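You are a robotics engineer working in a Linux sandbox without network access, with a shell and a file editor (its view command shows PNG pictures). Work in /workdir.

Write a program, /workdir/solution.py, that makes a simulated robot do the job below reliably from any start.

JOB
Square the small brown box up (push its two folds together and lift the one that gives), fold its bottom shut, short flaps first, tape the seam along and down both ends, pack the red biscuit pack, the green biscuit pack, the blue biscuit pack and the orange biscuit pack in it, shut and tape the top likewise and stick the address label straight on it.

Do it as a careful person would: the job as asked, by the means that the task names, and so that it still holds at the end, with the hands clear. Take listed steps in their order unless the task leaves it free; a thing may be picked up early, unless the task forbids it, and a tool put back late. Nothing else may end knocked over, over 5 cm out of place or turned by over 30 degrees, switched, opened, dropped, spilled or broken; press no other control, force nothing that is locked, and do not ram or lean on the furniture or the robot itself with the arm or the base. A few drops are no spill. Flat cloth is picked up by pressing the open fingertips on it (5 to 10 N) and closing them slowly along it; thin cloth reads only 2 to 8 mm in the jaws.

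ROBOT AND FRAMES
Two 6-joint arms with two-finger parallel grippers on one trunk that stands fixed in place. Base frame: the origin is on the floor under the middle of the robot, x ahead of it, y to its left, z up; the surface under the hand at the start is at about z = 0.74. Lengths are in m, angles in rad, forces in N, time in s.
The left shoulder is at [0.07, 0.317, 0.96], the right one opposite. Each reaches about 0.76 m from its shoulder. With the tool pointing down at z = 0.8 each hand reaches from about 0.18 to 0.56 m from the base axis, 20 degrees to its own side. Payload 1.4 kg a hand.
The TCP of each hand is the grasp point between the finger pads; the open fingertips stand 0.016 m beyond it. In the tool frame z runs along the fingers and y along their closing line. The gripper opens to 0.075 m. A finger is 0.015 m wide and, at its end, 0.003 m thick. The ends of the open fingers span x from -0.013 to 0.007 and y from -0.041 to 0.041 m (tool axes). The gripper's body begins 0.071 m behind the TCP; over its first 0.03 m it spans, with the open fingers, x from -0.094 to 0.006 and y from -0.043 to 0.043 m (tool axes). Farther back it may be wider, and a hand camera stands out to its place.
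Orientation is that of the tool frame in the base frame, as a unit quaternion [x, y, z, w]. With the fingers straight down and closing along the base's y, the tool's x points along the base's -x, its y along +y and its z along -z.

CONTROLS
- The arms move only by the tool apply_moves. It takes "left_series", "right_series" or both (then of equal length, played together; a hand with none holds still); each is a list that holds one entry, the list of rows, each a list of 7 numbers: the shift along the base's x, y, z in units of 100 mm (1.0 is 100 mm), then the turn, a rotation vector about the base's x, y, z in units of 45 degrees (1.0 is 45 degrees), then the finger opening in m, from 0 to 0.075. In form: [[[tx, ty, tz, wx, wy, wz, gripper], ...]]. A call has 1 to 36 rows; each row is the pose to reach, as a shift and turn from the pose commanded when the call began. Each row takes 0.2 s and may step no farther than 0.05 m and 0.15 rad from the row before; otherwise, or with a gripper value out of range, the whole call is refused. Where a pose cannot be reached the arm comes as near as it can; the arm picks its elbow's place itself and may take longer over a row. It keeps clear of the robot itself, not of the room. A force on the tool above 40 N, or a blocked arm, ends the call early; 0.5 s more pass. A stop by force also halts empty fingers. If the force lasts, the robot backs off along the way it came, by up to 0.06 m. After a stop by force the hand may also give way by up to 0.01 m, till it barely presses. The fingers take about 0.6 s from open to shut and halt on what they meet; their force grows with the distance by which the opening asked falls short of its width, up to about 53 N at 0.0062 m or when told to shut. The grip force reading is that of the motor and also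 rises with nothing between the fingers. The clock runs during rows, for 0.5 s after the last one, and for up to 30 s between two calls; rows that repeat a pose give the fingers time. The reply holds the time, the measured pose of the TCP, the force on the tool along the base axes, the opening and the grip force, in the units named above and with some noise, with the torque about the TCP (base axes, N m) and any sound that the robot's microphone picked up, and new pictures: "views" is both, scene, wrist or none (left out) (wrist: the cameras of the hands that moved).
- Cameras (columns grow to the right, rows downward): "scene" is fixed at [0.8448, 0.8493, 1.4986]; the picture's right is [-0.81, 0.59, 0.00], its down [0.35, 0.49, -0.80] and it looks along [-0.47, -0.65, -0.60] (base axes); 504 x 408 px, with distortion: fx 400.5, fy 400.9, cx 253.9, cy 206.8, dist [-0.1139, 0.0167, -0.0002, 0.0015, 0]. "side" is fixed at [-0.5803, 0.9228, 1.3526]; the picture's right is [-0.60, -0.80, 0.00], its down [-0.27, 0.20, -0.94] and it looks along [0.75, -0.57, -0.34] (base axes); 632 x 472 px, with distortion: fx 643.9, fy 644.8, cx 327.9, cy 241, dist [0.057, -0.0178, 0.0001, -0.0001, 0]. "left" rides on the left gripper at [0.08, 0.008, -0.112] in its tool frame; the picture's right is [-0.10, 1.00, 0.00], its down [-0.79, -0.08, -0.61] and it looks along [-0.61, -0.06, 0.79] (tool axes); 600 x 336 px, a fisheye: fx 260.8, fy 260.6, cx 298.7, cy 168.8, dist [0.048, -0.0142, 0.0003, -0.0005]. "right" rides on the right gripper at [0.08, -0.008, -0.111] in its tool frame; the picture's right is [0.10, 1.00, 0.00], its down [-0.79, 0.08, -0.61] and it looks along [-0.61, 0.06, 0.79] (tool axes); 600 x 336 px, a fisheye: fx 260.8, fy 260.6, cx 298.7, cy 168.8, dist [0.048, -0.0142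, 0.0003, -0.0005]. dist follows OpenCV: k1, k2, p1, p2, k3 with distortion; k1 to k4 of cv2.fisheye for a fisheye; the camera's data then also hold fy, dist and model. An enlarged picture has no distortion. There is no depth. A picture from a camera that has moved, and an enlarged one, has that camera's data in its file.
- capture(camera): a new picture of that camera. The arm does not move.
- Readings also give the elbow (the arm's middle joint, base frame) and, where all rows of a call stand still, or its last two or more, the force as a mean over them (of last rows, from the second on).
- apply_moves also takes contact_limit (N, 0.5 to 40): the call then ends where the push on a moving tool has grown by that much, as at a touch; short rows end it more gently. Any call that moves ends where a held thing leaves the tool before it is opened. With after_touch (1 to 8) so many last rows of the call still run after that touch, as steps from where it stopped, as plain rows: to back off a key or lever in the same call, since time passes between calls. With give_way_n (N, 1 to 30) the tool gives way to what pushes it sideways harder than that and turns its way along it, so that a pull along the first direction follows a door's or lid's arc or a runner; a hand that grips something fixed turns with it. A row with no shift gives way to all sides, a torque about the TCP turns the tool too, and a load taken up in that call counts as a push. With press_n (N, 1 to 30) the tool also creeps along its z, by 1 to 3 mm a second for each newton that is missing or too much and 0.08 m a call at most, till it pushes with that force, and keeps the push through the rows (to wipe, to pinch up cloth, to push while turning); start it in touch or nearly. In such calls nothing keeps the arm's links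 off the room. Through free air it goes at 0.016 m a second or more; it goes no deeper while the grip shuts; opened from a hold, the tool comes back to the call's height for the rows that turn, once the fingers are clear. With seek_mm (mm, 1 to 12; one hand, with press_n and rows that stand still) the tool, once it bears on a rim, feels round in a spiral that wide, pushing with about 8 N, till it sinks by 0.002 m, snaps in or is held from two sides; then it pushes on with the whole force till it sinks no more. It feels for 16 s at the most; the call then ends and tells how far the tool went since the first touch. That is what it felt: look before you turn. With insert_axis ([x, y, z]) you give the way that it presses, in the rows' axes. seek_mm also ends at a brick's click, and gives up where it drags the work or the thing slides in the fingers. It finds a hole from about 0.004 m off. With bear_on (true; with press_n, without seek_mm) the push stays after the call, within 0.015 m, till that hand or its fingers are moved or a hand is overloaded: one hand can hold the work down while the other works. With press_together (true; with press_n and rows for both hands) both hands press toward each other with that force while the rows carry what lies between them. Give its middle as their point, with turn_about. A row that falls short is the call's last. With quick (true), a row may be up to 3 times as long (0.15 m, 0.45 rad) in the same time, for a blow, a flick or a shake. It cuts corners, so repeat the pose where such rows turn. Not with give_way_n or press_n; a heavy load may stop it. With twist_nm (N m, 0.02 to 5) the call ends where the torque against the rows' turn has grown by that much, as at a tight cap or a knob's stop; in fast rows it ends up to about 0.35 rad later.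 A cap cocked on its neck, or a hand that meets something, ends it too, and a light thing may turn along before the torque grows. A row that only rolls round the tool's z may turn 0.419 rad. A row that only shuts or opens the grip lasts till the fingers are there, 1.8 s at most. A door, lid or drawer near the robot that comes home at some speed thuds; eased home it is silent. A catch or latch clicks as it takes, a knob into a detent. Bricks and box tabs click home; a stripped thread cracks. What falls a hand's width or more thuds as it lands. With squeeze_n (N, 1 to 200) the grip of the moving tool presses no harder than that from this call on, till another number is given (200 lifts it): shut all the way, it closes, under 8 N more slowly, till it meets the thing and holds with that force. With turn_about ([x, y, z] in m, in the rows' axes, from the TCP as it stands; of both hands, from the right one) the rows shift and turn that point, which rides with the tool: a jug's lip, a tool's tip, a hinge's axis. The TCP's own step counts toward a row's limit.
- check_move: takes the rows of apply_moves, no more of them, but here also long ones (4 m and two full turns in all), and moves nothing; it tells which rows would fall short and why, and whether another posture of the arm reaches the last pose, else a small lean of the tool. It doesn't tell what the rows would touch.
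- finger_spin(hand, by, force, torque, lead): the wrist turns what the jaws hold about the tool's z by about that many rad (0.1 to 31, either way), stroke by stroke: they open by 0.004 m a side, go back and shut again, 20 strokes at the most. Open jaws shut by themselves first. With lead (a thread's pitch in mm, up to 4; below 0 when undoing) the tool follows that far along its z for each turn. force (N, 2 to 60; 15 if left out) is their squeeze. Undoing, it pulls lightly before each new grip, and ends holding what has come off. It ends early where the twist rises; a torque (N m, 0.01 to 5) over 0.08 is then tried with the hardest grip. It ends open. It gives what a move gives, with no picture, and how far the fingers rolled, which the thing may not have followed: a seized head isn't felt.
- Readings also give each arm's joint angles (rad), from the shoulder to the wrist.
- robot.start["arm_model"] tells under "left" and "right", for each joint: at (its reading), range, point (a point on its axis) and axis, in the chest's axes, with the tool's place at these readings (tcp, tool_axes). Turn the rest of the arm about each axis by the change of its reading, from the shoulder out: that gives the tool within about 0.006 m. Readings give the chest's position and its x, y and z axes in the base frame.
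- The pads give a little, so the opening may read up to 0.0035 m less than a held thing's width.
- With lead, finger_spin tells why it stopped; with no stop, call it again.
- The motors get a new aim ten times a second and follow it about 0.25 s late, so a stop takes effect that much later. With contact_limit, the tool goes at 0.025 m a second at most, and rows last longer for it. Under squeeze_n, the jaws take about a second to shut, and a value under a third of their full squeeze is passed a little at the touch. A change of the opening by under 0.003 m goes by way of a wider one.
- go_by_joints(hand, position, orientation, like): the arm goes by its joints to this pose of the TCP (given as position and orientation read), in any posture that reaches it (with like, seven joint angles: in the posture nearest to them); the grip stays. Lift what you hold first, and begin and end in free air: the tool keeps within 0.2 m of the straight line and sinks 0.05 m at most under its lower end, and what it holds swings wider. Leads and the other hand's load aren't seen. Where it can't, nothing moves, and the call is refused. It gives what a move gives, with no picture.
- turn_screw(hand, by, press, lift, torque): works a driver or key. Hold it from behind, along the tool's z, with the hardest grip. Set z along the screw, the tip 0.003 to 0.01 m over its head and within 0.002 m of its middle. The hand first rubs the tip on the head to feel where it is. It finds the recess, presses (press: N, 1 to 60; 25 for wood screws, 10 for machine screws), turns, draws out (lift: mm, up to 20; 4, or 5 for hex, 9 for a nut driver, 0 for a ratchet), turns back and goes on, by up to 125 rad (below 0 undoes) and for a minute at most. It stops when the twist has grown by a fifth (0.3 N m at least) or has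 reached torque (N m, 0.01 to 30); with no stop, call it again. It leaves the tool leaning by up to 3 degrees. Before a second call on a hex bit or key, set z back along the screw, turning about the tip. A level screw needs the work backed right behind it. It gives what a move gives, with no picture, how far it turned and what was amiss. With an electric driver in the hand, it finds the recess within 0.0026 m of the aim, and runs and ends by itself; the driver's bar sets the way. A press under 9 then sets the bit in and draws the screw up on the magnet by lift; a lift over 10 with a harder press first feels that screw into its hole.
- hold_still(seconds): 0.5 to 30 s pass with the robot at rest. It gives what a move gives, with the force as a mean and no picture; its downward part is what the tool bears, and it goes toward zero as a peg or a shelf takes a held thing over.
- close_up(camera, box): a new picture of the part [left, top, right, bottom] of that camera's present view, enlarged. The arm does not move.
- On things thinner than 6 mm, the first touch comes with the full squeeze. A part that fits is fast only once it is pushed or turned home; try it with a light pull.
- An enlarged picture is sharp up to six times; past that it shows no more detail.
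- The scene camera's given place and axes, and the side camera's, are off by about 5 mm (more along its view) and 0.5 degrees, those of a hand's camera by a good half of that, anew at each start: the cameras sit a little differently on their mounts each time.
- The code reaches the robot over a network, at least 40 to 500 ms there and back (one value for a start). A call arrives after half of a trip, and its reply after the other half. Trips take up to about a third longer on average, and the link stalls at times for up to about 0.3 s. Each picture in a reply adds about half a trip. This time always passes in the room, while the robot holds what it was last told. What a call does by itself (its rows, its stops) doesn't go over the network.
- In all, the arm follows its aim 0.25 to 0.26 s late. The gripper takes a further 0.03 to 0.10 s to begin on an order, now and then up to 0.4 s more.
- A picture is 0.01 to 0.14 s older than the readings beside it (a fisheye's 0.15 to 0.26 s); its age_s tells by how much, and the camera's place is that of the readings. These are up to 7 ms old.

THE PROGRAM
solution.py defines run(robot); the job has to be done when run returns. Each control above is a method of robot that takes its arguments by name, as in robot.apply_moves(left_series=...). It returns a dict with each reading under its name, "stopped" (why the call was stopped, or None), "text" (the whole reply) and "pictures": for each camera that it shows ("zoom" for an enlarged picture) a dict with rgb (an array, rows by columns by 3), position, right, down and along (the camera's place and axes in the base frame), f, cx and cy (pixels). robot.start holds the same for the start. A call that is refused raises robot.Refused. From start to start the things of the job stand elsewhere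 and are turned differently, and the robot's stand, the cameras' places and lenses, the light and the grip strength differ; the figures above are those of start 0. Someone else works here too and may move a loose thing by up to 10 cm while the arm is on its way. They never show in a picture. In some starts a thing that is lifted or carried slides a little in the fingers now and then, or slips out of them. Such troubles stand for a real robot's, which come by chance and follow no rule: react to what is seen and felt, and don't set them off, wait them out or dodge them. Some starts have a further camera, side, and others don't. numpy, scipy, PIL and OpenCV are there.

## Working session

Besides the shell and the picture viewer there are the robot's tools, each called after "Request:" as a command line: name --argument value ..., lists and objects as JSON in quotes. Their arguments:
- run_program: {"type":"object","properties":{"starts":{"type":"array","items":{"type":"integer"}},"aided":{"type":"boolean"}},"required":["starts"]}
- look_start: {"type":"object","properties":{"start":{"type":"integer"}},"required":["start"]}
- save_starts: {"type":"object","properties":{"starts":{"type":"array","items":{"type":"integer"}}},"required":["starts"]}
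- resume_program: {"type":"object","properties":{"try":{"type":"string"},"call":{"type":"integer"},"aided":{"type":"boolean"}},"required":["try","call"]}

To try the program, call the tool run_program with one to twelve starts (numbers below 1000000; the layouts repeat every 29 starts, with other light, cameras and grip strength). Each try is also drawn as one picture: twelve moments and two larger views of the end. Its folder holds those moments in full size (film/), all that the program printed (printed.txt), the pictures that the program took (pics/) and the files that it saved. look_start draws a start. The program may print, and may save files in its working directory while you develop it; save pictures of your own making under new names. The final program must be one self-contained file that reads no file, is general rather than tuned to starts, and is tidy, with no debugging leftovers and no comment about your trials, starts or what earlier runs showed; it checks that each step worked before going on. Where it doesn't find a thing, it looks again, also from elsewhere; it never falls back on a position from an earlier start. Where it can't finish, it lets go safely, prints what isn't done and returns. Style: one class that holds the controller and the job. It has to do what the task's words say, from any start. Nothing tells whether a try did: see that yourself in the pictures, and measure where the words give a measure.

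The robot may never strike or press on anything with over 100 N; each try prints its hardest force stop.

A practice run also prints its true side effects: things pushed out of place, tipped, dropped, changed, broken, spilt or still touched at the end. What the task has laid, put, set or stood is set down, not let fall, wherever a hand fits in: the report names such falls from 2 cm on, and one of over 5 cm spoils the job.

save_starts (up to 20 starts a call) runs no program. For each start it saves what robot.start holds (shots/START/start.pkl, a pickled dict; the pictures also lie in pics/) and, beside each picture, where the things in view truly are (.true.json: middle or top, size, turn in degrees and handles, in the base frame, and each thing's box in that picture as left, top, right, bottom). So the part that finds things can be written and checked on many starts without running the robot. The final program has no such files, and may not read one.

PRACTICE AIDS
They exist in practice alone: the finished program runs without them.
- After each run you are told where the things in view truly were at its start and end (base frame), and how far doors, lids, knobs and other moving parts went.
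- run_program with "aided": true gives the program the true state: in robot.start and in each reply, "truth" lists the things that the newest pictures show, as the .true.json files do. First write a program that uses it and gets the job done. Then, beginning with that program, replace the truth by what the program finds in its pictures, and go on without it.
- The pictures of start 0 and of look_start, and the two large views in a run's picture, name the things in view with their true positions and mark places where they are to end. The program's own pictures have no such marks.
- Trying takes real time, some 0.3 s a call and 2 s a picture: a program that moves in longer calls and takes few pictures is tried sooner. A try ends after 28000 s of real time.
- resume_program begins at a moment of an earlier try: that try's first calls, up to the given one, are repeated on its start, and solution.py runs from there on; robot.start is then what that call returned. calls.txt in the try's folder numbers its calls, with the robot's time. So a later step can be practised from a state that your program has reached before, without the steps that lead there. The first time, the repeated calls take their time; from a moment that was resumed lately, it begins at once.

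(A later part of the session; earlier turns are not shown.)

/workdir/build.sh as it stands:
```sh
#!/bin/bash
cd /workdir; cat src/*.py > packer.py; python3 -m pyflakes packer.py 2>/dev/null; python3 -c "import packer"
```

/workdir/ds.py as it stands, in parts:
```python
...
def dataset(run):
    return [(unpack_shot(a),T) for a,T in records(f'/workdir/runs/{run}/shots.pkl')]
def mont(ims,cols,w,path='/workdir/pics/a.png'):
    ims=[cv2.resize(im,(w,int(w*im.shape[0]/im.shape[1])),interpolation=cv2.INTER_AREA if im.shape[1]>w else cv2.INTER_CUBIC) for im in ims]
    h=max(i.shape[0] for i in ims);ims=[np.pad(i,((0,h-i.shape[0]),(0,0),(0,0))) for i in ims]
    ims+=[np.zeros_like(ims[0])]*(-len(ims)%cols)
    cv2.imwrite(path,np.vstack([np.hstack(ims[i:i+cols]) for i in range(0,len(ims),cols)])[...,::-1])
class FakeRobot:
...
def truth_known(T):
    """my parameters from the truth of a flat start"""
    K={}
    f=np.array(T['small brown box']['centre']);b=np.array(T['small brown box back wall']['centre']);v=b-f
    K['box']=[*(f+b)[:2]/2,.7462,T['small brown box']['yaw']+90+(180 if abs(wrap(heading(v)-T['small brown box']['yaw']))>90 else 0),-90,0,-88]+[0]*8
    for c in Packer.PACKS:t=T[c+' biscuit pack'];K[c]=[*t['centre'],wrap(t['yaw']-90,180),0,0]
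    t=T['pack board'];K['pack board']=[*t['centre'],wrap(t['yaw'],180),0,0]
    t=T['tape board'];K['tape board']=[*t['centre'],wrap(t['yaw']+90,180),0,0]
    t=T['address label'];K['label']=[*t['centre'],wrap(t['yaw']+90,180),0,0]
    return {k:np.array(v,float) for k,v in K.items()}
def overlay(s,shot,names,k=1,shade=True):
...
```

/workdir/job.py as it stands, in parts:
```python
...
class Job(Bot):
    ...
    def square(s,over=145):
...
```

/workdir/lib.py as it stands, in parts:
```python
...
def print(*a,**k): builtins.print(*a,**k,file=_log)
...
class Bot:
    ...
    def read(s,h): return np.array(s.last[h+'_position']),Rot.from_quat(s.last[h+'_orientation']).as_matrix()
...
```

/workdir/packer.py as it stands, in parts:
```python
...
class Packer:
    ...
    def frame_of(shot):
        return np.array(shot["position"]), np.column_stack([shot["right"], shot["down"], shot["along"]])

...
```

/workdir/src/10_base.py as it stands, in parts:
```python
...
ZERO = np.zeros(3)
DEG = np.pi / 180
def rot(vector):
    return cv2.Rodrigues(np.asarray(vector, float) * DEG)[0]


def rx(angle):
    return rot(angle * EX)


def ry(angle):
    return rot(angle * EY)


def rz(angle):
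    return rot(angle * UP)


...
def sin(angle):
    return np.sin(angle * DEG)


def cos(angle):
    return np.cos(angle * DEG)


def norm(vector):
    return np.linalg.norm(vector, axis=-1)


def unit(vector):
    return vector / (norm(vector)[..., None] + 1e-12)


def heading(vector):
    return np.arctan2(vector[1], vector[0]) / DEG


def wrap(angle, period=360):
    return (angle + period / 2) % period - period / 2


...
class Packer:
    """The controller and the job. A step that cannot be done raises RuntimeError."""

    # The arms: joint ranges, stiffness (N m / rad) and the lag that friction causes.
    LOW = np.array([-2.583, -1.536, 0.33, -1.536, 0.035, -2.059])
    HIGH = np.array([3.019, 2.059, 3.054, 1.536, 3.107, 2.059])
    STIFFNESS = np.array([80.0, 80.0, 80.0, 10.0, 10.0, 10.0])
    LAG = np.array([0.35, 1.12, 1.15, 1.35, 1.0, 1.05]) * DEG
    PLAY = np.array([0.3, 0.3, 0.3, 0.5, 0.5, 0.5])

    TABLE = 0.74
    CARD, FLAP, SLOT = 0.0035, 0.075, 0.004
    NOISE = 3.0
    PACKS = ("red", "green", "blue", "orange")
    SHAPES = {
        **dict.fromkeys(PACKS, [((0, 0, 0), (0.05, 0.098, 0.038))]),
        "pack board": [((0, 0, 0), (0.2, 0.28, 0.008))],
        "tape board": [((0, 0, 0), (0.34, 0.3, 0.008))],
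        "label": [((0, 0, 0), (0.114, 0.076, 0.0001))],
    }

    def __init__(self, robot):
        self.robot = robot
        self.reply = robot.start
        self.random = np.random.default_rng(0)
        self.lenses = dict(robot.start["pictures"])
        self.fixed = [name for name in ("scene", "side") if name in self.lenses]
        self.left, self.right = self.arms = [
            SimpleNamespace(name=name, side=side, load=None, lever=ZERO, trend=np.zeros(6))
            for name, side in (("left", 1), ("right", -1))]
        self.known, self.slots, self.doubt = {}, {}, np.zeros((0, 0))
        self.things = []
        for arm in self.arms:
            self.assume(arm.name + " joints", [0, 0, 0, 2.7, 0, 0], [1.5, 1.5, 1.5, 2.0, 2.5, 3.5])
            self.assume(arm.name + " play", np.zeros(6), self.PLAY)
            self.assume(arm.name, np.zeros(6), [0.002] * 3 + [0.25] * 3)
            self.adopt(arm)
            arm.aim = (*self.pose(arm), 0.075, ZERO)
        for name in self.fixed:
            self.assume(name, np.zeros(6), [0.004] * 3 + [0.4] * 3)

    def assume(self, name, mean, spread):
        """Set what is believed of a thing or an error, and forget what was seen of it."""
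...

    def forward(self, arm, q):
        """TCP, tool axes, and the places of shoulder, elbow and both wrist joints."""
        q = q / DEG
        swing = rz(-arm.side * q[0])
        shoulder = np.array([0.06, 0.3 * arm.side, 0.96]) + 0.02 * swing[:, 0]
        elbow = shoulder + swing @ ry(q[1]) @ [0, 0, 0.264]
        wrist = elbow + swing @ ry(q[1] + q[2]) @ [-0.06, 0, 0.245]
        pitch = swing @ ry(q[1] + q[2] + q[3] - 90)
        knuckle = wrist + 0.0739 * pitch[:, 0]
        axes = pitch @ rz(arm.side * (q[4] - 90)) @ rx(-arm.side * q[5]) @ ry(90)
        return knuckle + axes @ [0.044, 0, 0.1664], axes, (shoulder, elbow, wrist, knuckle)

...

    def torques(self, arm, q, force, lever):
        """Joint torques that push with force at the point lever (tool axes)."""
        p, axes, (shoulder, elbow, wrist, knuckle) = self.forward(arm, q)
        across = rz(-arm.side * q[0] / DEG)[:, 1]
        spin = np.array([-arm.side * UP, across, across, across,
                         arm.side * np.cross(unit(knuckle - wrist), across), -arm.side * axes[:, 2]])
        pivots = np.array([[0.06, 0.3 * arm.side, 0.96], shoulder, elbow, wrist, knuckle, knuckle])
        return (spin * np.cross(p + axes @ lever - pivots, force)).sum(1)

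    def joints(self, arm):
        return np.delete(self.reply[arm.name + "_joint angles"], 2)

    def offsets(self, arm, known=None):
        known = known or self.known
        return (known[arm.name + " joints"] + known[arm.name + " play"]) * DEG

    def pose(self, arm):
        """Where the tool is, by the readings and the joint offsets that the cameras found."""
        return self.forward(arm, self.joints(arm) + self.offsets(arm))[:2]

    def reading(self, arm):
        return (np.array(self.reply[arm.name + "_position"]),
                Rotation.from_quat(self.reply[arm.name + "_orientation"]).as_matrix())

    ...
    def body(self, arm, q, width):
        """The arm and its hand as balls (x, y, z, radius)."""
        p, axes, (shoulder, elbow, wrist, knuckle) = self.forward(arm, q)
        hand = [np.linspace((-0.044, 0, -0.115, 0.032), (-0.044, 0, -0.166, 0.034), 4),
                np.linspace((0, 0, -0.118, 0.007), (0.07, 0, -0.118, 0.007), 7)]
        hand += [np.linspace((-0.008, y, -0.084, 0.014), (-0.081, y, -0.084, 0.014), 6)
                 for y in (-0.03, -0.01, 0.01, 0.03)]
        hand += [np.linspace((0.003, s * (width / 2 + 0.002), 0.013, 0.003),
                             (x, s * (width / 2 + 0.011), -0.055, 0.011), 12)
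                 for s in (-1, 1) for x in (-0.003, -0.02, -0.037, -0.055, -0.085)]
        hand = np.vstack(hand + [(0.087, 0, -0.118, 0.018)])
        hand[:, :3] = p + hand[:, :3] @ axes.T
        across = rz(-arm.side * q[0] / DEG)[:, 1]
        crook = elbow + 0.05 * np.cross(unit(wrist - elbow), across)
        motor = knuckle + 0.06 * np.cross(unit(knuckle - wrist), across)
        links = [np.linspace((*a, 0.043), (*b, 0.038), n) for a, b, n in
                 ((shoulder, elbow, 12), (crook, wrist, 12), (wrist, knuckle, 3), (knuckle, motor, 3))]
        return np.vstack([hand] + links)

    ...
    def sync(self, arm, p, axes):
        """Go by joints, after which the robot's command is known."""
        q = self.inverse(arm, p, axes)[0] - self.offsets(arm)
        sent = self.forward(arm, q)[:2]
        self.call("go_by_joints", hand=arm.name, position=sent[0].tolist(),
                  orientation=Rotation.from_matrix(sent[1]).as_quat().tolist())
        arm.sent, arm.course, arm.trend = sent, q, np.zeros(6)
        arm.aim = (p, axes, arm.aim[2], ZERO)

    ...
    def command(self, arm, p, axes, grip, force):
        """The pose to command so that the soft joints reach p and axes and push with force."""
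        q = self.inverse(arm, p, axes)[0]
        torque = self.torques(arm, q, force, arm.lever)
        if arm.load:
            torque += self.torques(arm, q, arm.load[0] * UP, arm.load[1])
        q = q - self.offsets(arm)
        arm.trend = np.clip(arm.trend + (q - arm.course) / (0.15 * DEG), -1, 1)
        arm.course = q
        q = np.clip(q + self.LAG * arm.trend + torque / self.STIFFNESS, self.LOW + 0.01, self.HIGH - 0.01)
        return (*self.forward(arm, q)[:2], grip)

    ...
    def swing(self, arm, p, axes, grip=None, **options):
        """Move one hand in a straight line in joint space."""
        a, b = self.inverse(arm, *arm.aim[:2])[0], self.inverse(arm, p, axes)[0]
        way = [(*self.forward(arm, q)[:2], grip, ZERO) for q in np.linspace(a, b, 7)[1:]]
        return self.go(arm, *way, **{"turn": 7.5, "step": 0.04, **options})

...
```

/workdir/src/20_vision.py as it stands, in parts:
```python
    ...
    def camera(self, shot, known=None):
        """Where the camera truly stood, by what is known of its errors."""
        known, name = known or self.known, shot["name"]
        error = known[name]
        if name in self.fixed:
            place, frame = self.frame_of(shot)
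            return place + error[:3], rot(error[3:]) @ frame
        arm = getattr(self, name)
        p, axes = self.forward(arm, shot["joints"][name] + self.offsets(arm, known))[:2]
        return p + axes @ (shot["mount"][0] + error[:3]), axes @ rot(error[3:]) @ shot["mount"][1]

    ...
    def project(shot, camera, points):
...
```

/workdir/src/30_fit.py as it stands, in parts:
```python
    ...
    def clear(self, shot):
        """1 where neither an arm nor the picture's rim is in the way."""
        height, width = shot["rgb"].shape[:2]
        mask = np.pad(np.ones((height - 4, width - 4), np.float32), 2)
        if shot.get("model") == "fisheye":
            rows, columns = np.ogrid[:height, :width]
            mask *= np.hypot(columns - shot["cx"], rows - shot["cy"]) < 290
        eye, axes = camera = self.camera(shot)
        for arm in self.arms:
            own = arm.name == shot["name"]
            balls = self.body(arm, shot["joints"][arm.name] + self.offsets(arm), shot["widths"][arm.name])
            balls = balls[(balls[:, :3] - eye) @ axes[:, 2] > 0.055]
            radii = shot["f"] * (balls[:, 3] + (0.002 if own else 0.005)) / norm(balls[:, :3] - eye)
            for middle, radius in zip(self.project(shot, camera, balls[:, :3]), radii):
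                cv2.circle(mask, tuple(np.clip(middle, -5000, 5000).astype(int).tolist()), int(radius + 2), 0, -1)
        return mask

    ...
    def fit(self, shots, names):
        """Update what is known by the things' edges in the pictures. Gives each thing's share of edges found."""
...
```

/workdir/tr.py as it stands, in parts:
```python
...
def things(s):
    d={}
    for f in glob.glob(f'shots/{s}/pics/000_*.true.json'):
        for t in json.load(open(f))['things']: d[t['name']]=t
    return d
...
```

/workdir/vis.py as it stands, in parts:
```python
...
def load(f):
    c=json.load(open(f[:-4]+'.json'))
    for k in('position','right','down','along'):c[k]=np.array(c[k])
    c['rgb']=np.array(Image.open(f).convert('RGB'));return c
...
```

```bash
cd /workdir
python3 - <<'EOF'
p='/workdir/src/10_base.py';t=open(p).read()
a=t.index('    def forward(');b=t.index('    def torques(')
t=t[:a]+'''    def forward(self, arm, q, known=None):
        """TCP, tool axes and the places of shoulder, elbow and wrist joints; with known errors, the true ones."""
        q, foot, swing = q / DEG, np.array([0.06, 0.3 * arm.side, 0.96]), np.eye(3)
        if known:
            q = q + known[arm.name + " joints"] + known[arm.name + " play"]
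            foot, swing = foot + known[arm.name + " foot"][:3], rot(known[arm.name + " foot"][3:])
        swing = swing @ rz(-arm.side * q[0])
        shoulder = foot + 0.02 * swing[:, 0]
        elbow = shoulder + swing @ ry(q[1]) @ [0, 0, 0.264]
        wrist = elbow + swing @ ry(q[1] + q[2]) @ [-0.06, 0, 0.245]
        pitch = swing @ ry(q[1] + q[2] + q[3] - 90)
        knuckle = wrist + 0.0739 * pitch[:, 0]
        axes = pitch @ rz(arm.side * (q[4] - 90)) @ rx(-arm.side * q[5]) @ ry(90)
        return knuckle + axes @ [0.044, 0, 0.1664], axes, (shoulder, elbow, wrist, knuckle)

    def inverse(self, arm, p, axes):
        """The joint readings at which the tool truly has this pose, and how far they stay inside their ranges."""
        foot = self.known[arm.name + " foot"]
        w = (p - axes @ [0.044, 0, 0.1664] - [0.06, 0.3 * arm.side, 0.96] - foot[:3]) @ rot(foot[3:])
        local = rz(-heading(w)) @ rot(-foot[3:]) @ axes
        yaw = np.arcsin(np.clip(local[1, 2], -1, 1))
        pitch = np.arctan2(-local[2, 2], local[0, 2])
        rest = (ry(pitch / DEG) @ rz(yaw / DEG)).T @ local
        out, high = norm(w[:2]) - 0.02 - 0.0739 * np.cos(pitch), w[2] + 0.0739 * np.sin(pitch)
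        upper, lower, span = 0.264, 0.25224, np.hypot(out, high)
        bend = np.arccos(np.clip((span ** 2 - upper ** 2 - lower ** 2) / (2 * upper * lower), -1, 1))
        lift = np.arctan2(out, high) - np.arctan2(lower * np.sin(bend), upper + lower * np.cos(bend))
        bend += 0.24017
        q = np.array([-arm.side * heading(w) * DEG, lift, bend, pitch + np.pi / 2 - lift - bend,
                      np.pi / 2 + arm.side * yaw, -arm.side * np.arctan2(rest[1, 0], -rest[2, 0])])
        q -= (self.known[arm.name + " joints"] + self.known[arm.name + " play"]) * DEG
        return q, min((q - self.LOW).min(), (self.HIGH - q).min())

'''+t[b:]
a=t.index('    def offsets(');b=t.index('    def reading(')
t=t[:a]+'''    def pose(self, arm):
        """Where the tool is, by the readings and the errors that the cameras found."""
        return self.forward(arm, self.joints(arm), self.known)[:2]

'''+t[b:]
t=t.replace('''        """The arm and its hand as balls (x, y, z, radius)."""
        p, axes, (shoulder, elbow, wrist, knuckle) = self.forward(arm, q)''','''        """The arm and its hand as balls (x, y, z, radius)."""
        p, axes, (shoulder, elbow, wrist, knuckle) = self.forward(arm, q, self.known)''')
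t=t.replace("        q = self.inverse(arm, p, axes)[0] - self.offsets(arm)\n","        q = self.inverse(arm, p, axes)[0]\n").replace("        q = q - self.offsets(arm)\n","")
t=t.replace("way = [(*self.forward(arm, q)[:2], grip, ZERO)","way = [(*self.forward(arm, q, self.known)[:2], grip, ZERO)")
t=t.replace('''[0, 0, 0, 2.7, 0, 0], [1.5, 1.5, 1.5, 2.0, 2.5, 3.5])
''','''[0, 0.4, 0.1, 0.7, 0, 0], [0.9, 0.7, 0.7, 2.2, 2.2, 3.2])
            self.assume(arm.name + " foot", [0.003, -0.001, 0, 0, -0.6, 0], [0.009, 0.003, 0.003, 0.3, 0.5, 0.1])
''').replace("[0.002] * 3 + [0.25] * 3)","[0.002, 0.002, 0.003] + [0.2] * 3)").replace("[0.3, 0.3, 0.3, 0.5, 0.5, 0.5]","[0.17, 0.08, 0.06, 0.14, 0.25, 0.25]")
t=t.replace("[0.004] * 3 + [0.4] * 3)","[0.004] * 3 + [0.3] * 3)")
open(p,'w').write(t)
p='/workdir/src/20_vision.py';t=open(p).read()
t=t.replace('''        arm = getattr(self, name)
        p, axes = self.forward(arm, shot["joints"][name] + self.offsets(arm, known))[:2]''','''        p, axes = self.forward(getattr(self, name), shot["joints"][name], known)[:2]''')
open(p,'w').write(t)
p='/workdir/src/30_fit.py';t=open(p).read()
t=t.replace('shot["joints"][arm.name] + self.offsets(arm)','shot["joints"][arm.name]')
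open(p,'w').write(t)
EOF
./build.sh
cat > t_cal2.py <<'EOF'
from ds import *
out={}
for n in (0,3,7,9,10):
    d=dataset(f'056_start{n}');T={}
    for sh,t in d:T.update(t)
    s=Packer(FakeRobot(n));K=truth_known(T)
    for k,v in K.items():
        s.assume(k,v,[.0005,.0005,.0003,.3,.1,.1]+([.2]+[.5]*8 if k=='box' else []));s.things.append(k)
    plays=[]
    for sh,t in d[1:]:
        nm=sh['name']
        if nm in('left','right'):s.assume(nm+' play',np.zeros(6),s.PLAY)
        q=s.fit([sh],s.things);sh.pop('work');plays.append(s.known.get(nm+' play'))
    for h in('left','right'):print(n,h,s.known[h+' joints'].round(1),(s.known[h+' foot']*[1e3,1e3,1e3,1,1,1]).round(1),(s.known[h]*[1e3,1e3,1e3,1,1,1]).round(1),np.sqrt(np.diag(s.doubt))[s.slots[h]][:3]*1e3)
    print('   play rms',np.sqrt(np.mean(np.square([p for p in plays if p is not None]),0)))
    out[n]=(s.known,plays)
pickle.dump(out,open('cal2.pkl','wb'))
EOF
python3 t_cal2.py; python3 - <<'EOF'
from ds import *
C=pickle.load(open('cal2.pkl','rb'));ims=[]
for n,h in((7,'left'),(7,'right')):
    d=[sh for sh,t in dataset(f'056_start{n}') if sh['name']==h];s=Packer(FakeRobot(n));s.known=C[n][0]
    im=np.percentile([sh['rgb'] for sh in d],80,axis=0);im=(255*(im/255)**.6).astype(np.uint8);k=3;im=cv2.resize(im,None,fx=k,fy=k,interpolation=cv2.INTER_CUBIC)
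    sh=d[0];p,R=s.forward(getattr(s,h),sh['joints'][h],s.known)[:2];cam=s.camera(sh);w=sh['widths'][h]
    for sg in(-1,1):
        for P in [(.007,sg*w/2,z) for z in np.arange(.016,-.06,-.008)]+[(-.003,sg*w/2,.016),(-.05,sg*w/2,-.03),(-.095,sg*w/2,-.045),(.007,sg*(w/2+.022),-.055)]:
            u=s.project(sh,cam,p+R@P);cv2.circle(im,tuple(((u+.5)*k).astype(int).tolist()),2,(255,0,0),-1)
    ims.append(im[90*k:,110*k:490*k])
mont(ims,1,1140)
EOF
```

```text
0 left [ 0.   0.2  0.2 -0.3  0.6 -1.7] [-1.7 -2.7 -0.7  0.2 -0.6 -0. ] [ 0.1 -0.  -5.3  0.1  0.1  0. ] [0.541 0.582 0.761]
0 right [-1.1  0.6  0.4  1.8 -2.4  4.4] [11.2 -2.4 -0.8 -0.3 -0.7 -0. ] [-0.5  1.8 -0.8 -0.2 -0.1 -0. ] [0.443 0.584 0.841]
   play rms [0.101 0.028 0.016 0.071 0.134 0.095]
3 left [ 0.8  1.2  0.2  1.5  2.5 -0.7] [ 8.7 -2.  -2.2 -0.  -1.3 -0. ] [ 2.   4.4 -0.8 -0.1 -0.2 -0.1] [0.497 0.616 0.795]
3 right [-1.   0.6  0.4  2.3 -3.6 -3.5] [11.7 -3.4 -1.5 -0.1 -0.8 -0. ] [ 3.9  0.9 -7.7  0.1 -0.3 -0. ] [0.452 0.569 0.79 ]
   play rms [0.088 0.03  0.02  0.077 0.116 0.133]
7 left [ 0.   0.3  0.2  0.3 -0.   0.3] [ 2.9 -1.4 -1.1  0.1 -0.3  0. ] [ 2.9  2.3 -6.  -0.2 -0.2 -0. ] [0.471 0.573 0.689]
7 right [0.8 0.8 0.4 2.5 1.7 3.4] [14.5 -2.9 -2.   0.1 -0.7  0. ] [ 0.9 -0.1 -7.  -0.3  0.   0. ] [0.48  0.608 0.76 ]
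   play rms [0.085 0.025 0.018 0.075 0.141 0.107]
9 left [-0.7  0.1  0.5 -2.2 -2.1  1.3] [-8.1  0.9  0.8  0.3 -0.6  0. ] [ 0.1  0.2 -0.5 -0.1 -0.1 -0. ] [0.409 0.564 0.826]
9 right [-0.5  0.4  0.4  1.4 -1.3  2.3] [ 7.7 -0.3 -1.5 -0.2 -0.7 -0. ] [ 1.8 -0.6 -3.7 -0.2  0.1  0. ] [0.474 0.564 0.764]
   play rms [0.082 0.021 0.012 0.057 0.123 0.122]
10 left [ 0.1  0.3  0.4  0.9 -0.  -4.4] [ 6.8 -2.3 -1.4  0.3 -0.4 -0. ] [-1.2  1.6  1.6  0.1 -0.  -0. ] [0.506 0.592 0.761]
10 right [ 0.4  0.5 -0.1 -1.8  0.7 -0.1] [-7.4 -1.9 -2.2  0.3 -0.7  0. ] [ 0.5  0.2 -1.1 -0.  -0.2 -0. ] [0.55  0.599 0.906]
   play rms [0.097 0.026 0.015 0.067 0.114 0.136]
```

View /workdir/pics/a.png

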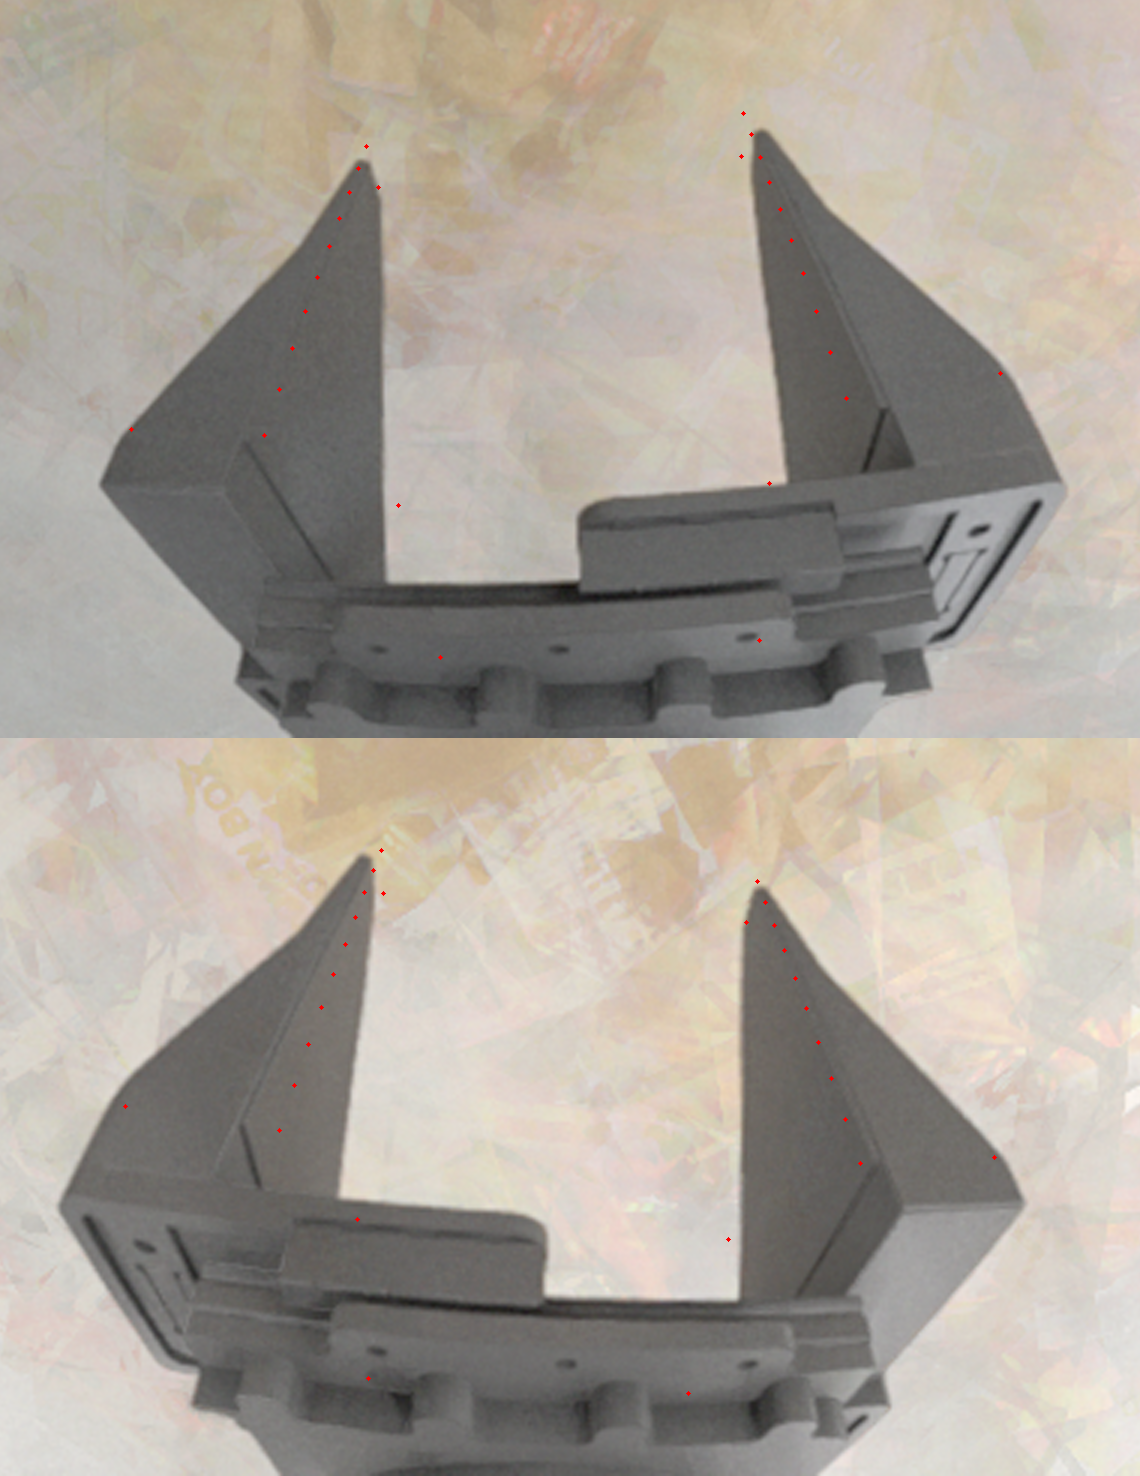

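```bash
cd /workdir && cat > t_fing.py <<'EOF'
from ds import *
from scipy.optimize import least_squares
C=pickle.load(open('cal2.pkl','rb'));A=[]
for n in C:
  D=dataset(f'056_start{n}')
  for h in('left','right'):
    d=[sh for sh,t in D if sh['name']==h];im=np.percentile([sh['rgb'][...,0] for sh in d],70,axis=0)
    A.append(dict(n=n,h=h,sh=d[0],im=cv2.GaussianBlur(im,(0,0),.6),m=C[n][0][h]))
s=Packer(FakeRobot(3))
V0=np.array([[-.006,0.0005,.006],[-.042,.002,-.027],[.005,.003,.012],[.005,.006,-.012],[.005,.008,-.02],[.005,.022,-.052],[.0045,.0005,.0155],[.0045,.0025,.0155]])
def pts(V,a,m):
    sh=a['sh'];w=.075;cam=(sh['mount'][0]+m[:3],rot(m[3:])@sh['mount'][1]);U=[];N=[]
    for sg in(-1,1):
        for i,k in((0,12),(2,8),(4,12),(6,3)):
            P=(np.linspace(V[i],V[i+1],k)+[0,w/2,0])*[1,sg,1];u=s.project(sh,cam,P);t=unit(np.gradient(u,axis=0));U.append(u);N.append(t[:,::-1]*[1,-1])
    return np.vstack(U),np.vstack(N)
V=V0.copy();M=np.array([a['m']+[0,0,.003,0,0,0] for a in A]);sp=np.array([.002,.002,.003,.2,.2,.2])
for reach in(7,5,3,2):
    obs=[]
    for a,m in zip(A,M):
        u,nn=pts(V,a,m);st=np.arange(-reach,reach+.01,.1);at=u[:,None]+st[:,None]*nn[:,None]
        pr=np.abs(np.gradient(map_coordinates(a['im'],[at[...,1],at[...,0]],order=3),axis=1));obs.append((u+st[pr.argmax(1)][:,None]*nn,nn))
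    def res(x):
        V=V0+x[:24].reshape(8,3)*1e-3;M=x[24:].reshape(-1,6)*sp
        return np.concatenate([((pts(V,a,m)[0]-o[0])*o[1]).sum(1)/.4 for a,m,o in zip(A,M,obs)]+[x[:24]/np.tile([1.,2,1],8),x[24:]])
    r=least_squares(res,np.r_[(V-V0).ravel()*1e3,(M/sp).ravel()],loss='soft_l1');V=V0+r.x[:24].reshape(8,3)*1e-3;M=r.x[24:].reshape(-1,6)*sp
    print(np.median(abs(r.fun))*.4)
print(V*1e3);k=[1e3]*3+[1]*3;E=[]
for a,m in zip(A,M):
    sh=a['sh'];tip=lambda m:(np.array([0,0,.01])-sh['mount'][0]-m[:3])@rot(m[3:])*1e3
    E.append(tip(m)-tip(a['m']));print(a['n'],a['h'],(m*k).round(1),(a['m']*k).round(1),'tip diff',E[-1].round(1))
print(np.mean(E,0),np.std(E,0))
EOF
python3 t_fing.py
```

```text
0.16461360316969
0.11492970069101714
0.1045245304013285
0.10790311294449746
[[ -9.001  -1.203   7.121]
 [-41.816   0.992 -27.132]
 [  6.071   1.887  11.944]
 [  5.657   6.532 -11.983]
 [  5.244  10.179 -19.887]
 [  6.218  22.231 -52.001]
 [  4.345   0.603  15.277]
 [  4.37    2.468  15.615]]
0 left [-1.8 -0.3 -4.7 -0.   0.2 -0. ] [ 0.1 -0.  -5.3  0.1  0.1  0. ] tip diff [ 1.7  0.1 -0.7]
0 right [-3.8  1.7  1.5 -0.5 -0.1  0.1] [-0.5  1.8 -0.8 -0.2 -0.1 -0. ] tip diff [ 3.4 -0.3 -2.3]
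3 left [-0.7  3.5  1.6 -0.2 -0.1 -0.1] [ 2.   4.4 -0.8 -0.1 -0.2 -0.1] tip diff [ 2.4  0.6 -2.6]
3 right [ 1.8 -1.9 -6.5  0.  -0.1 -0.4] [ 3.9  0.9 -7.7  0.1 -0.3 -0. ] tip diff [ 1.8  2.2 -1.4]
7 left [ 1.3  0.6 -2.7 -0.1 -0.1 -0.5] [ 2.9  2.3 -6.  -0.2 -0.2 -0. ] tip diff [ 1.4  1.3 -3.4]
7 right [-1.7  1.1 -4.8 -0.4 -0.   0. ] [ 0.9 -0.1 -7.  -0.3  0.   0. ] tip diff [ 2.6 -1.4 -2.1]
9 left [-1.4 -0.3 -0.  -0.3  0.1  0.1] [ 0.1  0.2 -0.5 -0.1 -0.1 -0. ] tip diff [ 1.2  0.3 -0.7]
9 right [ 0.7 -0.5 -1.5 -0.6  0.  -0. ] [ 1.8 -0.6 -3.7 -0.2  0.1  0. ] tip diff [ 1.2 -0.9 -2.1]
10 left [-3.3  0.2  3.7  0.2  0.  -0.4] [-1.2  1.6  1.6  0.1 -0.  -0. ] tip diff [ 2.2  1.  -2.1]
10 right [ 0.  -1.4  0.8 -0.4  0.   0.1] [ 0.5  0.2 -1.1 -0.  -0.2 -0. ] tip diff [ 0.1  1.1 -2.1]
[ 1.81   0.396 -1.959] [0.856 1.029 0.792]
```

```bash
cd /workdir && python3 - <<'EOF'
p='/workdir/src/10_base.py';t=open(p).read()
t=t.replace("return knuckle + axes @ [0.044, 0, 0.1664], axes,","return knuckle + axes @ self.HAND[bool(known)], axes,").replace("w = (p - axes @ [0.044, 0, 0.1664] -","w = (p - axes @ self.HAND[1] -")
t=t.replace('''    PLAY = np''','''    HAND = np.array([[0.044, 0, 0.1664], [0.0455, 0, 0.1645]])  # wrist to TCP, as read and as seen
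    PLAY = np''')
t=t.replace("self.assume(arm.name, np.zeros(6), [0.002, 0.002, 0.003]","self.assume(arm.name, [0, 0.001, -0.001, 0, 0, 0], [0.002, 0.002, 0.003]")
t=t.replace('''        "label": [((0, 0, 0), (0.114, 0.076, 0.0001))],
''','''        "label": [((0, 0, 0), (0.114, 0.076, 0.0001))],
        "feeder": [((0, 0, 0), (0.118, 0.12, 0.075))],
        "gun": [((0, 0, 0), (0.12, 0.022, 0.034)), ((0.131, 0.028, 0), (0.104, 0.048)),
                ((0.131, 0.028, 0.025), (0.072, 0.001)), ((0.2317, -0.032, 0), (0.024, 0.054))],
''')
open(p,'w').write(t)
t=open('ds.py').read()
t=t.replace("    return {k:np.array(v,float) for k,v in K.items()}","""    t=T['label feeder'];K['feeder']=[*t['centre'],wrap(t['yaw']+90,180),0,0]
    t=T['red tape gun'];H=np.array(t['handles'][0]);K['gun']=[*H,heading(t['centre']-H)-10.3,0,0]
    return {k:np.array(v,float) for k,v in K.items()}""")
open('ds.py','w').write(t)
EOF
./build.sh; sed -i "s/    for k,v in K.items():/    K.pop('gun');K.pop('feeder')\n    for k,v in K.items():/" t_cal2.py; python3 t_cal2.py >/dev/null; cat > t_gun.py <<'EOF'
from ds import *
C=pickle.load(open('cal2.pkl','rb'));ims=[]
for n,idx in((3,[3,6]),(10,[3]),(0,[3]),(7,[28,29]),(9,[28,29])):
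    d=dataset(f'056_start{n}');T={}
    for sh,t in d:T.update(t)
    s=Packer(FakeRobot(n));s.known=dict(C[n][0]);K=truth_known(T);s.known.update(gun=K['gun'],feeder=K['feeder']);s.things=list(K);print(n,K['gun'],T['red tape gun']['yaw'],K['feeder']-K['label'])
    for i in idx:
        sh=d[i][0]
        if sh['name'] in('left','right'):s.known[sh['name']+' play']=C[n][1][i-1]
        im=overlay(s,sh,['gun','feeder','label'],3,False);u=s.project(sh,s.camera(sh),K['gun'][:3]+[.1,-.03,0])*3
        u=np.clip(u,[500,330],np.array(im.shape[1::-1])-[500,330]).astype(int);ims.append(im[u[1]-330:u[1]+330,u[0]-500:u[0]+500])
mont(ims[:6],2,780)
EOF
python3 t_gun.py
```

```text
Traceback (most recent call last):
  File "/workdir/t_cal2.py", line 6, in <module>
    s=Packer(FakeRobot(n));K=truth_known(T)
  File "/workdir/packer.py", line 116, in __init__
    arm.aim = (*self.pose(arm), 0.075, ZERO)
                ~~~~~~~~~^^^^^
  File "/workdir/packer.py", line 179, in pose
    return self.forward(arm, self.joints(arm), self.known)[:2]
           ~~~~~~~~~~~~^^^^^^^^^^^^^^^^^^^^^^^^^^^^^^^^^^^
  File "/workdir/packer.py", line 145, in forward
    return knuckle + axes @ self.HAND[bool(known)], axes, (shoulder, elbow, wrist, knuckle)
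                     ~~~~~^~~~~~~~~~~~~~~~~~~~~~~~
ValueError: matmul: Input operand 1 has a mismatch in its core dimension 0, with gufunc signature (n?,k),(k,m?)->(n?,m?) (size 2 is different from 3)
Traceback (most recent call last):
  File "/workdir/t_gun.py", line 6, in <module>
    s=Packer(FakeRobot(n));s.known=dict(C[n][0]);K=truth_known(T);s.known.update(gun=K['gun'],feeder=K['feeder']);s.things=list(K);print(n,K['gun'],T['red tape gun']['yaw'],K['feeder']-K['label'])
  File "/workdir/packer.py", line 116, in __init__
    arm.aim = (*self.pose(arm), 0.075, ZERO)
                ~~~~~~~~~^^^^^
  File "/workdir/packer.py", line 179, in pose
    return self.forward(arm, self.joints(arm), self.known)[:2]
           ~~~~~~~~~~~~^^^^^^^^^^^^^^^^^^^^^^^^^^^^^^^^^^^
  File "/workdir/packer.py", line 145, in forward
    return knuckle + axes @ self.HAND[bool(known)], axes, (shoulder, elbow, wrist, knuckle)
                     ~~~~~^~~~~~~~~~~~~~~~~~~~~~~~
ValueError: matmul: Input operand 1 has a mismatch in its core dimension 0, with gufunc signature (n?,k),(k,m?)->(n?,m?) (size 2 is different from 3)
```

View /workdir/pics/a.png

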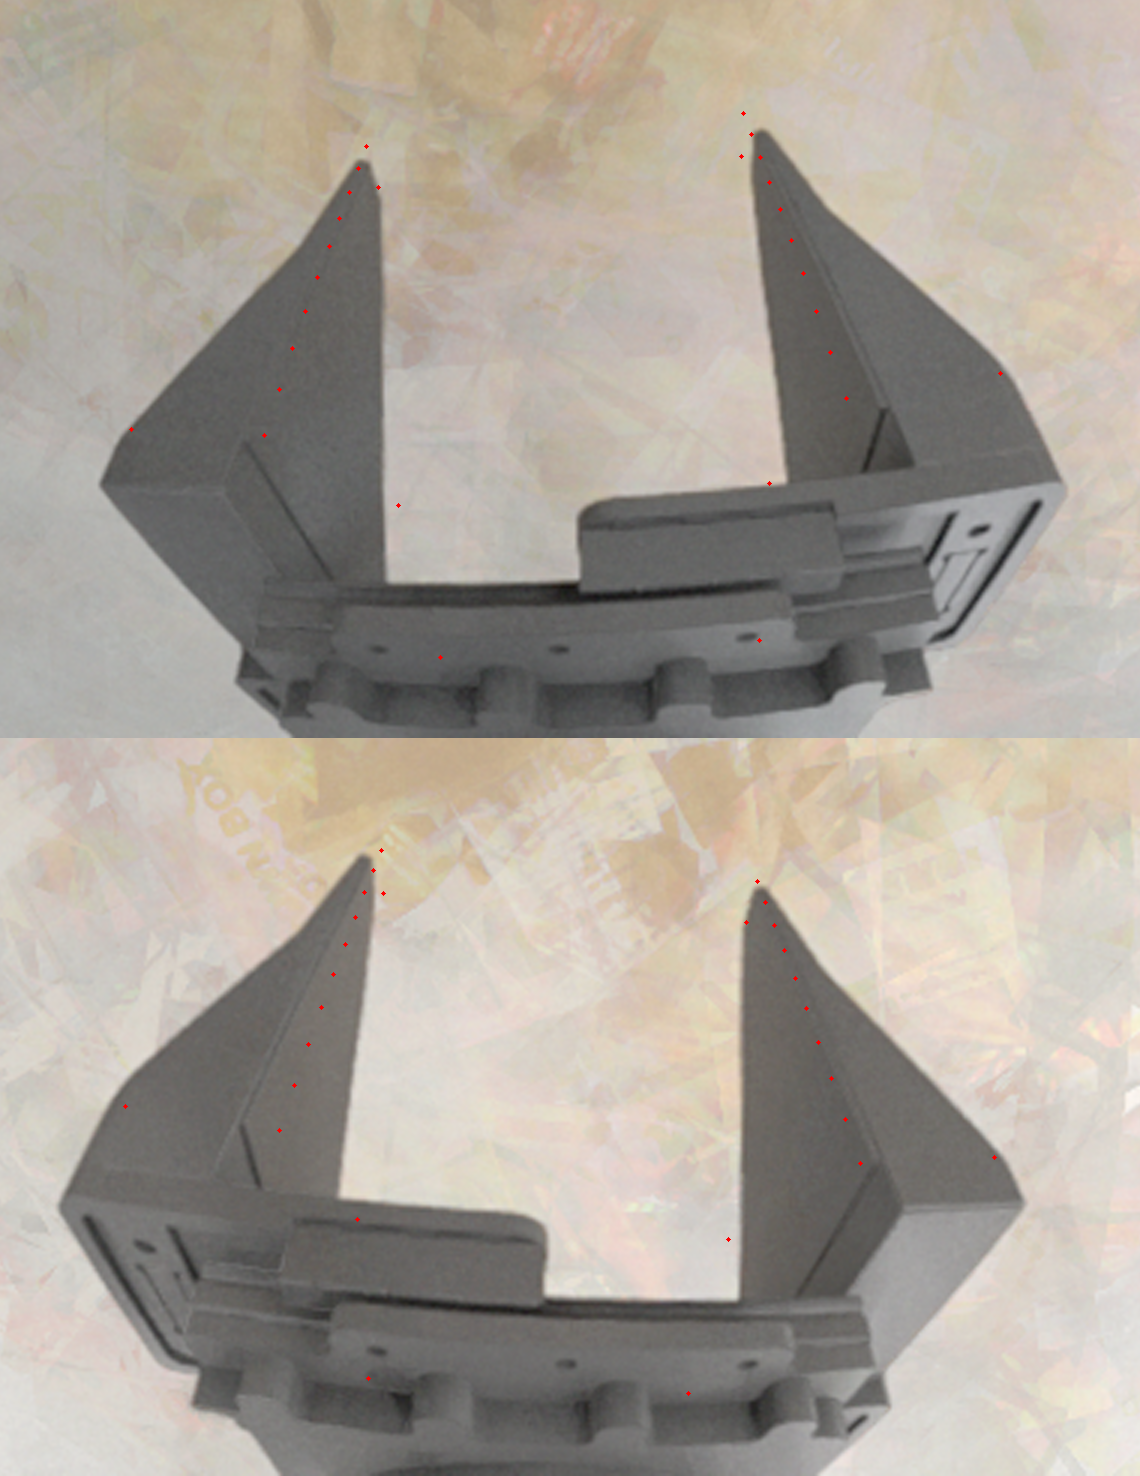

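```bash
cd /workdir && sed -i 's/self.HAND\[bool(known)\]/self.HAND[1 if known else 0]/' src/10_base.py && ./build.sh && rm pics/a.png && python3 t_cal2.py >/dev/null && python3 t_gun.py
```

```text
3 [ 0.362 -0.298  0.777  4.902  0.     0.   ] 5.0 [ 0.026  0.    -0.038  0.     0.     0.   ]
10 [ 0.364 -0.299  0.777  5.481  0.     0.   ] 5.0 [ 0.026  0.    -0.038  0.     0.     0.   ]
0 [ 0.353 -0.304  0.777  6.226  0.     0.   ] 6.0 [ 0.026  0.    -0.038  0.     0.     0.   ]
7 [ 0.354 -0.246  0.777  7.376  0.     0.   ] 7.0 [ 0.026  0.001 -0.038  0.     0.     0.   ]
9 [ 0.408 -0.4    0.777  7.56   0.     0.   ] 7.0 [ 0.026  0.001 -0.038  0.     0.     0.   ]
```

View /workdir/pics/a.png

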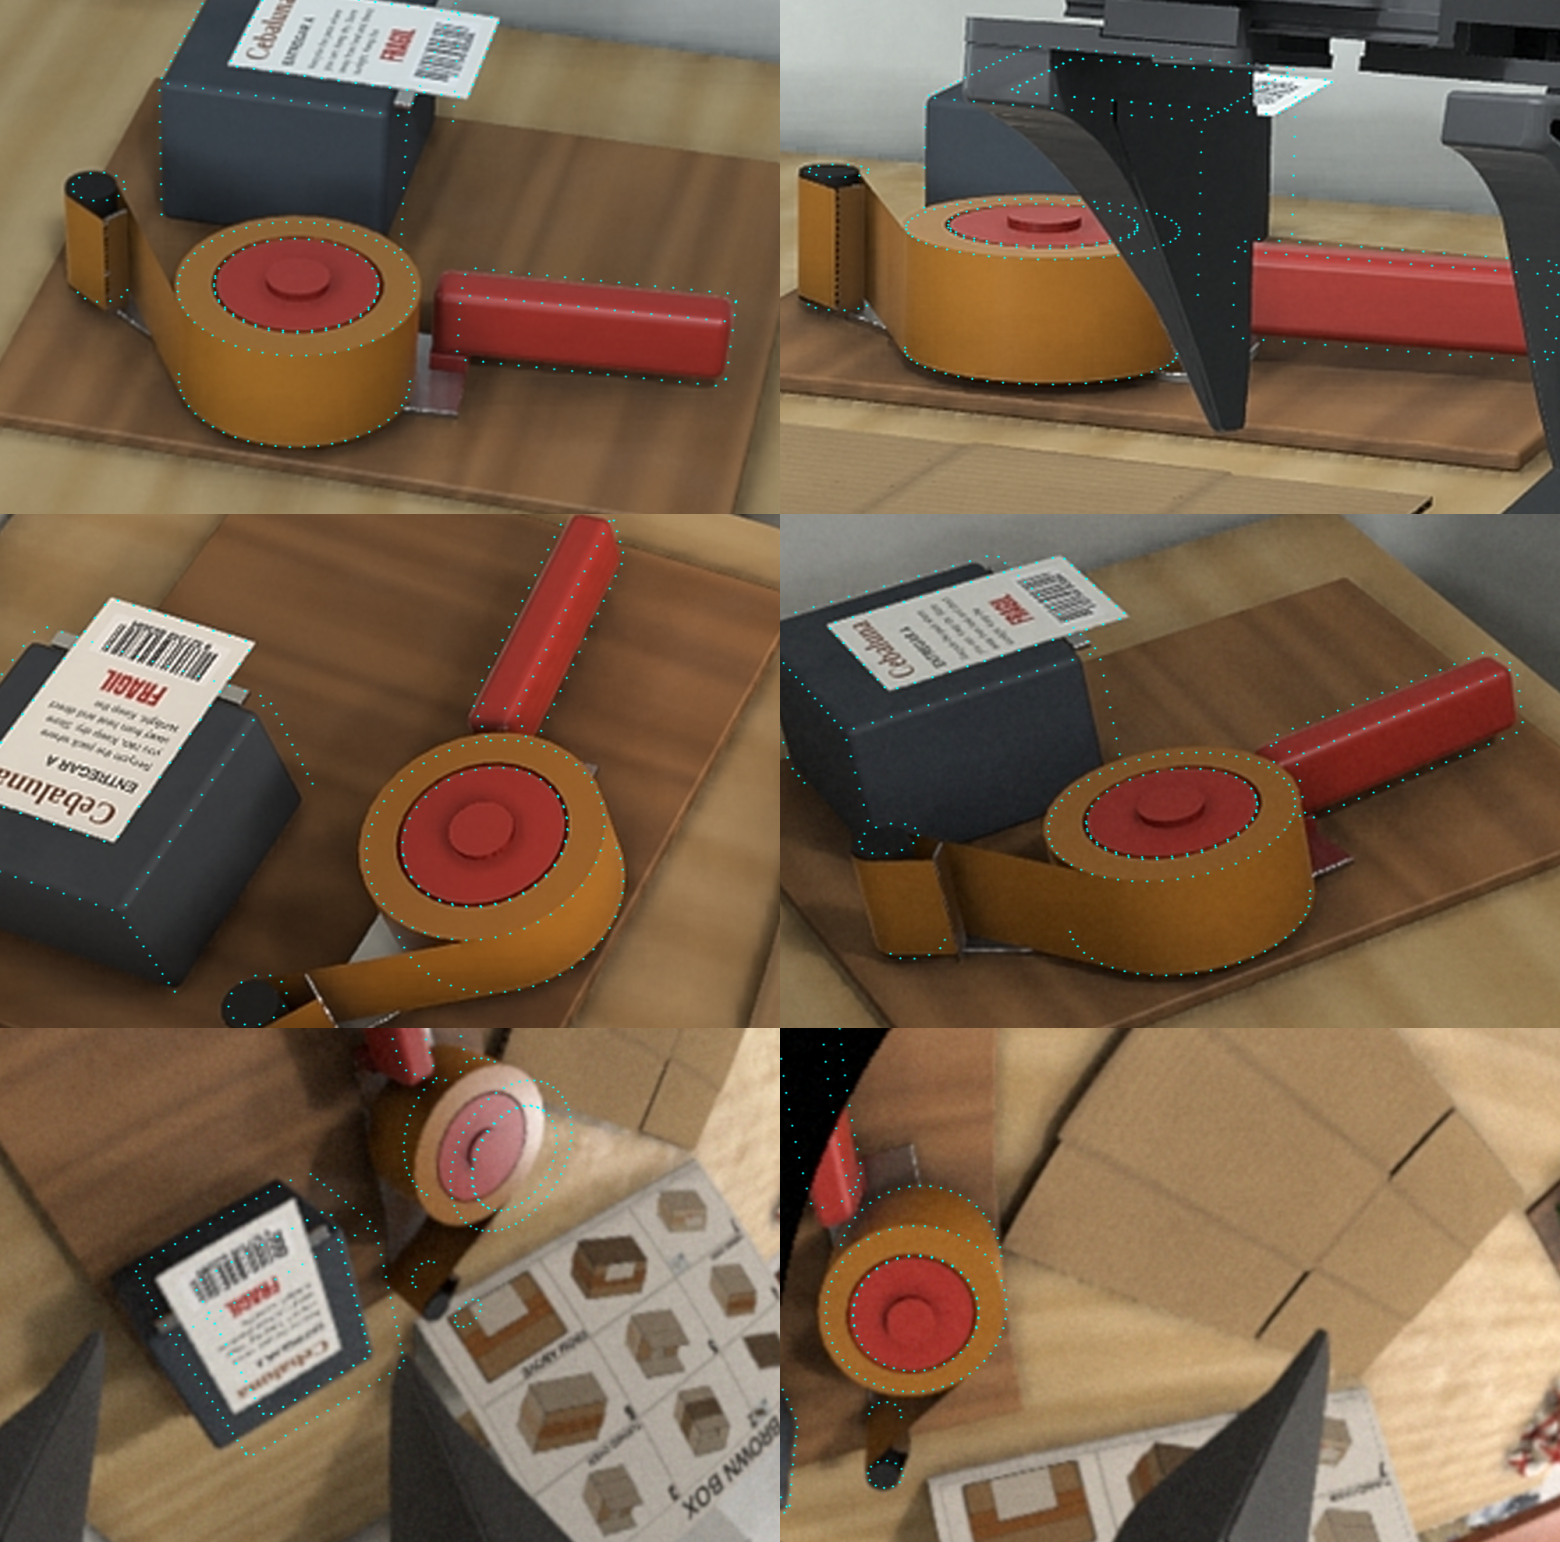

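```bash
cd /workdir && python3 - <<'EOF'
p='/workdir/src/10_base.py';t=open(p).read()
t=t.replace('''"feeder": [((0, 0, 0), (0.118, 0.12, 0.075))],''','''"feeder": [((0, 0, 0), (0.114, 0.076, 0.0001)), ((0.03, 0, -0.038), (0.108, 0.118, 0.073))],''').replace("(0.12, 0.022, 0.034)","(0.118, 0.02, 0.031)").replace("(0.072, 0.001)","(0.073, 0.001)")
open(p,'w').write(t)
t=open('ds.py').read()
t=t.replace("t=T['address label'];K['label']","t=T['address label'];K['feeder']").replace("    t=T['label feeder'];K['feeder']=[*t['centre'],wrap(t['yaw']+90,180),0,0]\n","")
t+='''
def start_truth(n):
    T={}
    for f in glob.glob(f'/workdir/shots/{n}/pics/*.true.json'):T.update({t['name']:t for t in json.load(open(f))['things']})
    return T
'''
open('ds.py','w').write(t)
EOF
./build.sh; python3 - <<'EOF'
from ds import *
for n in range(12):
    s=Packer(FakeRobot(n));T=start_truth(n);sh=s.lenses['scene'];row=[]
    for nm in [c+' biscuit pack' for c in s.PACKS]+['pack board']:
        if nm not in T:row.append('   -   ');continue
        t=T[nm];g=np.stack(np.meshgrid(np.linspace(-.4,.4,15),np.linspace(-.4,.4,9),[.5]),-1).reshape(-1,3)*t['size']
        if nm=='pack board':g[:,0]*=.1
        u=s.project(sh,s.frame_of(sh),t['centre']+g@rz(t['yaw']).T).round().astype(int).clip(0,[503,407]);c=np.median(sh['rgb'][u[:,1],u[:,0]],0)
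        row.append(str(cv2.cvtColor(c.astype(np.uint8)[None,None],cv2.COLOR_RGB2HSV)[0,0]))
    b=T.get('pack board',{});print(n,*row,b.get('centre'),b.get('yaw'),T.get('tape board',{}).get('centre'),T.get('tape board',{}).get('yaw'),T.get('box leaflet',{}).get('centre'),T.get('box leaflet',{}).get('yaw'),T['small brown box']['centre'],T['small brown box']['yaw'],list(s.lenses))
EOF
```

```text
Traceback (most recent call last):
  File "<stdin>", line 10, in <module>
KeyError: 'small brown box'
```

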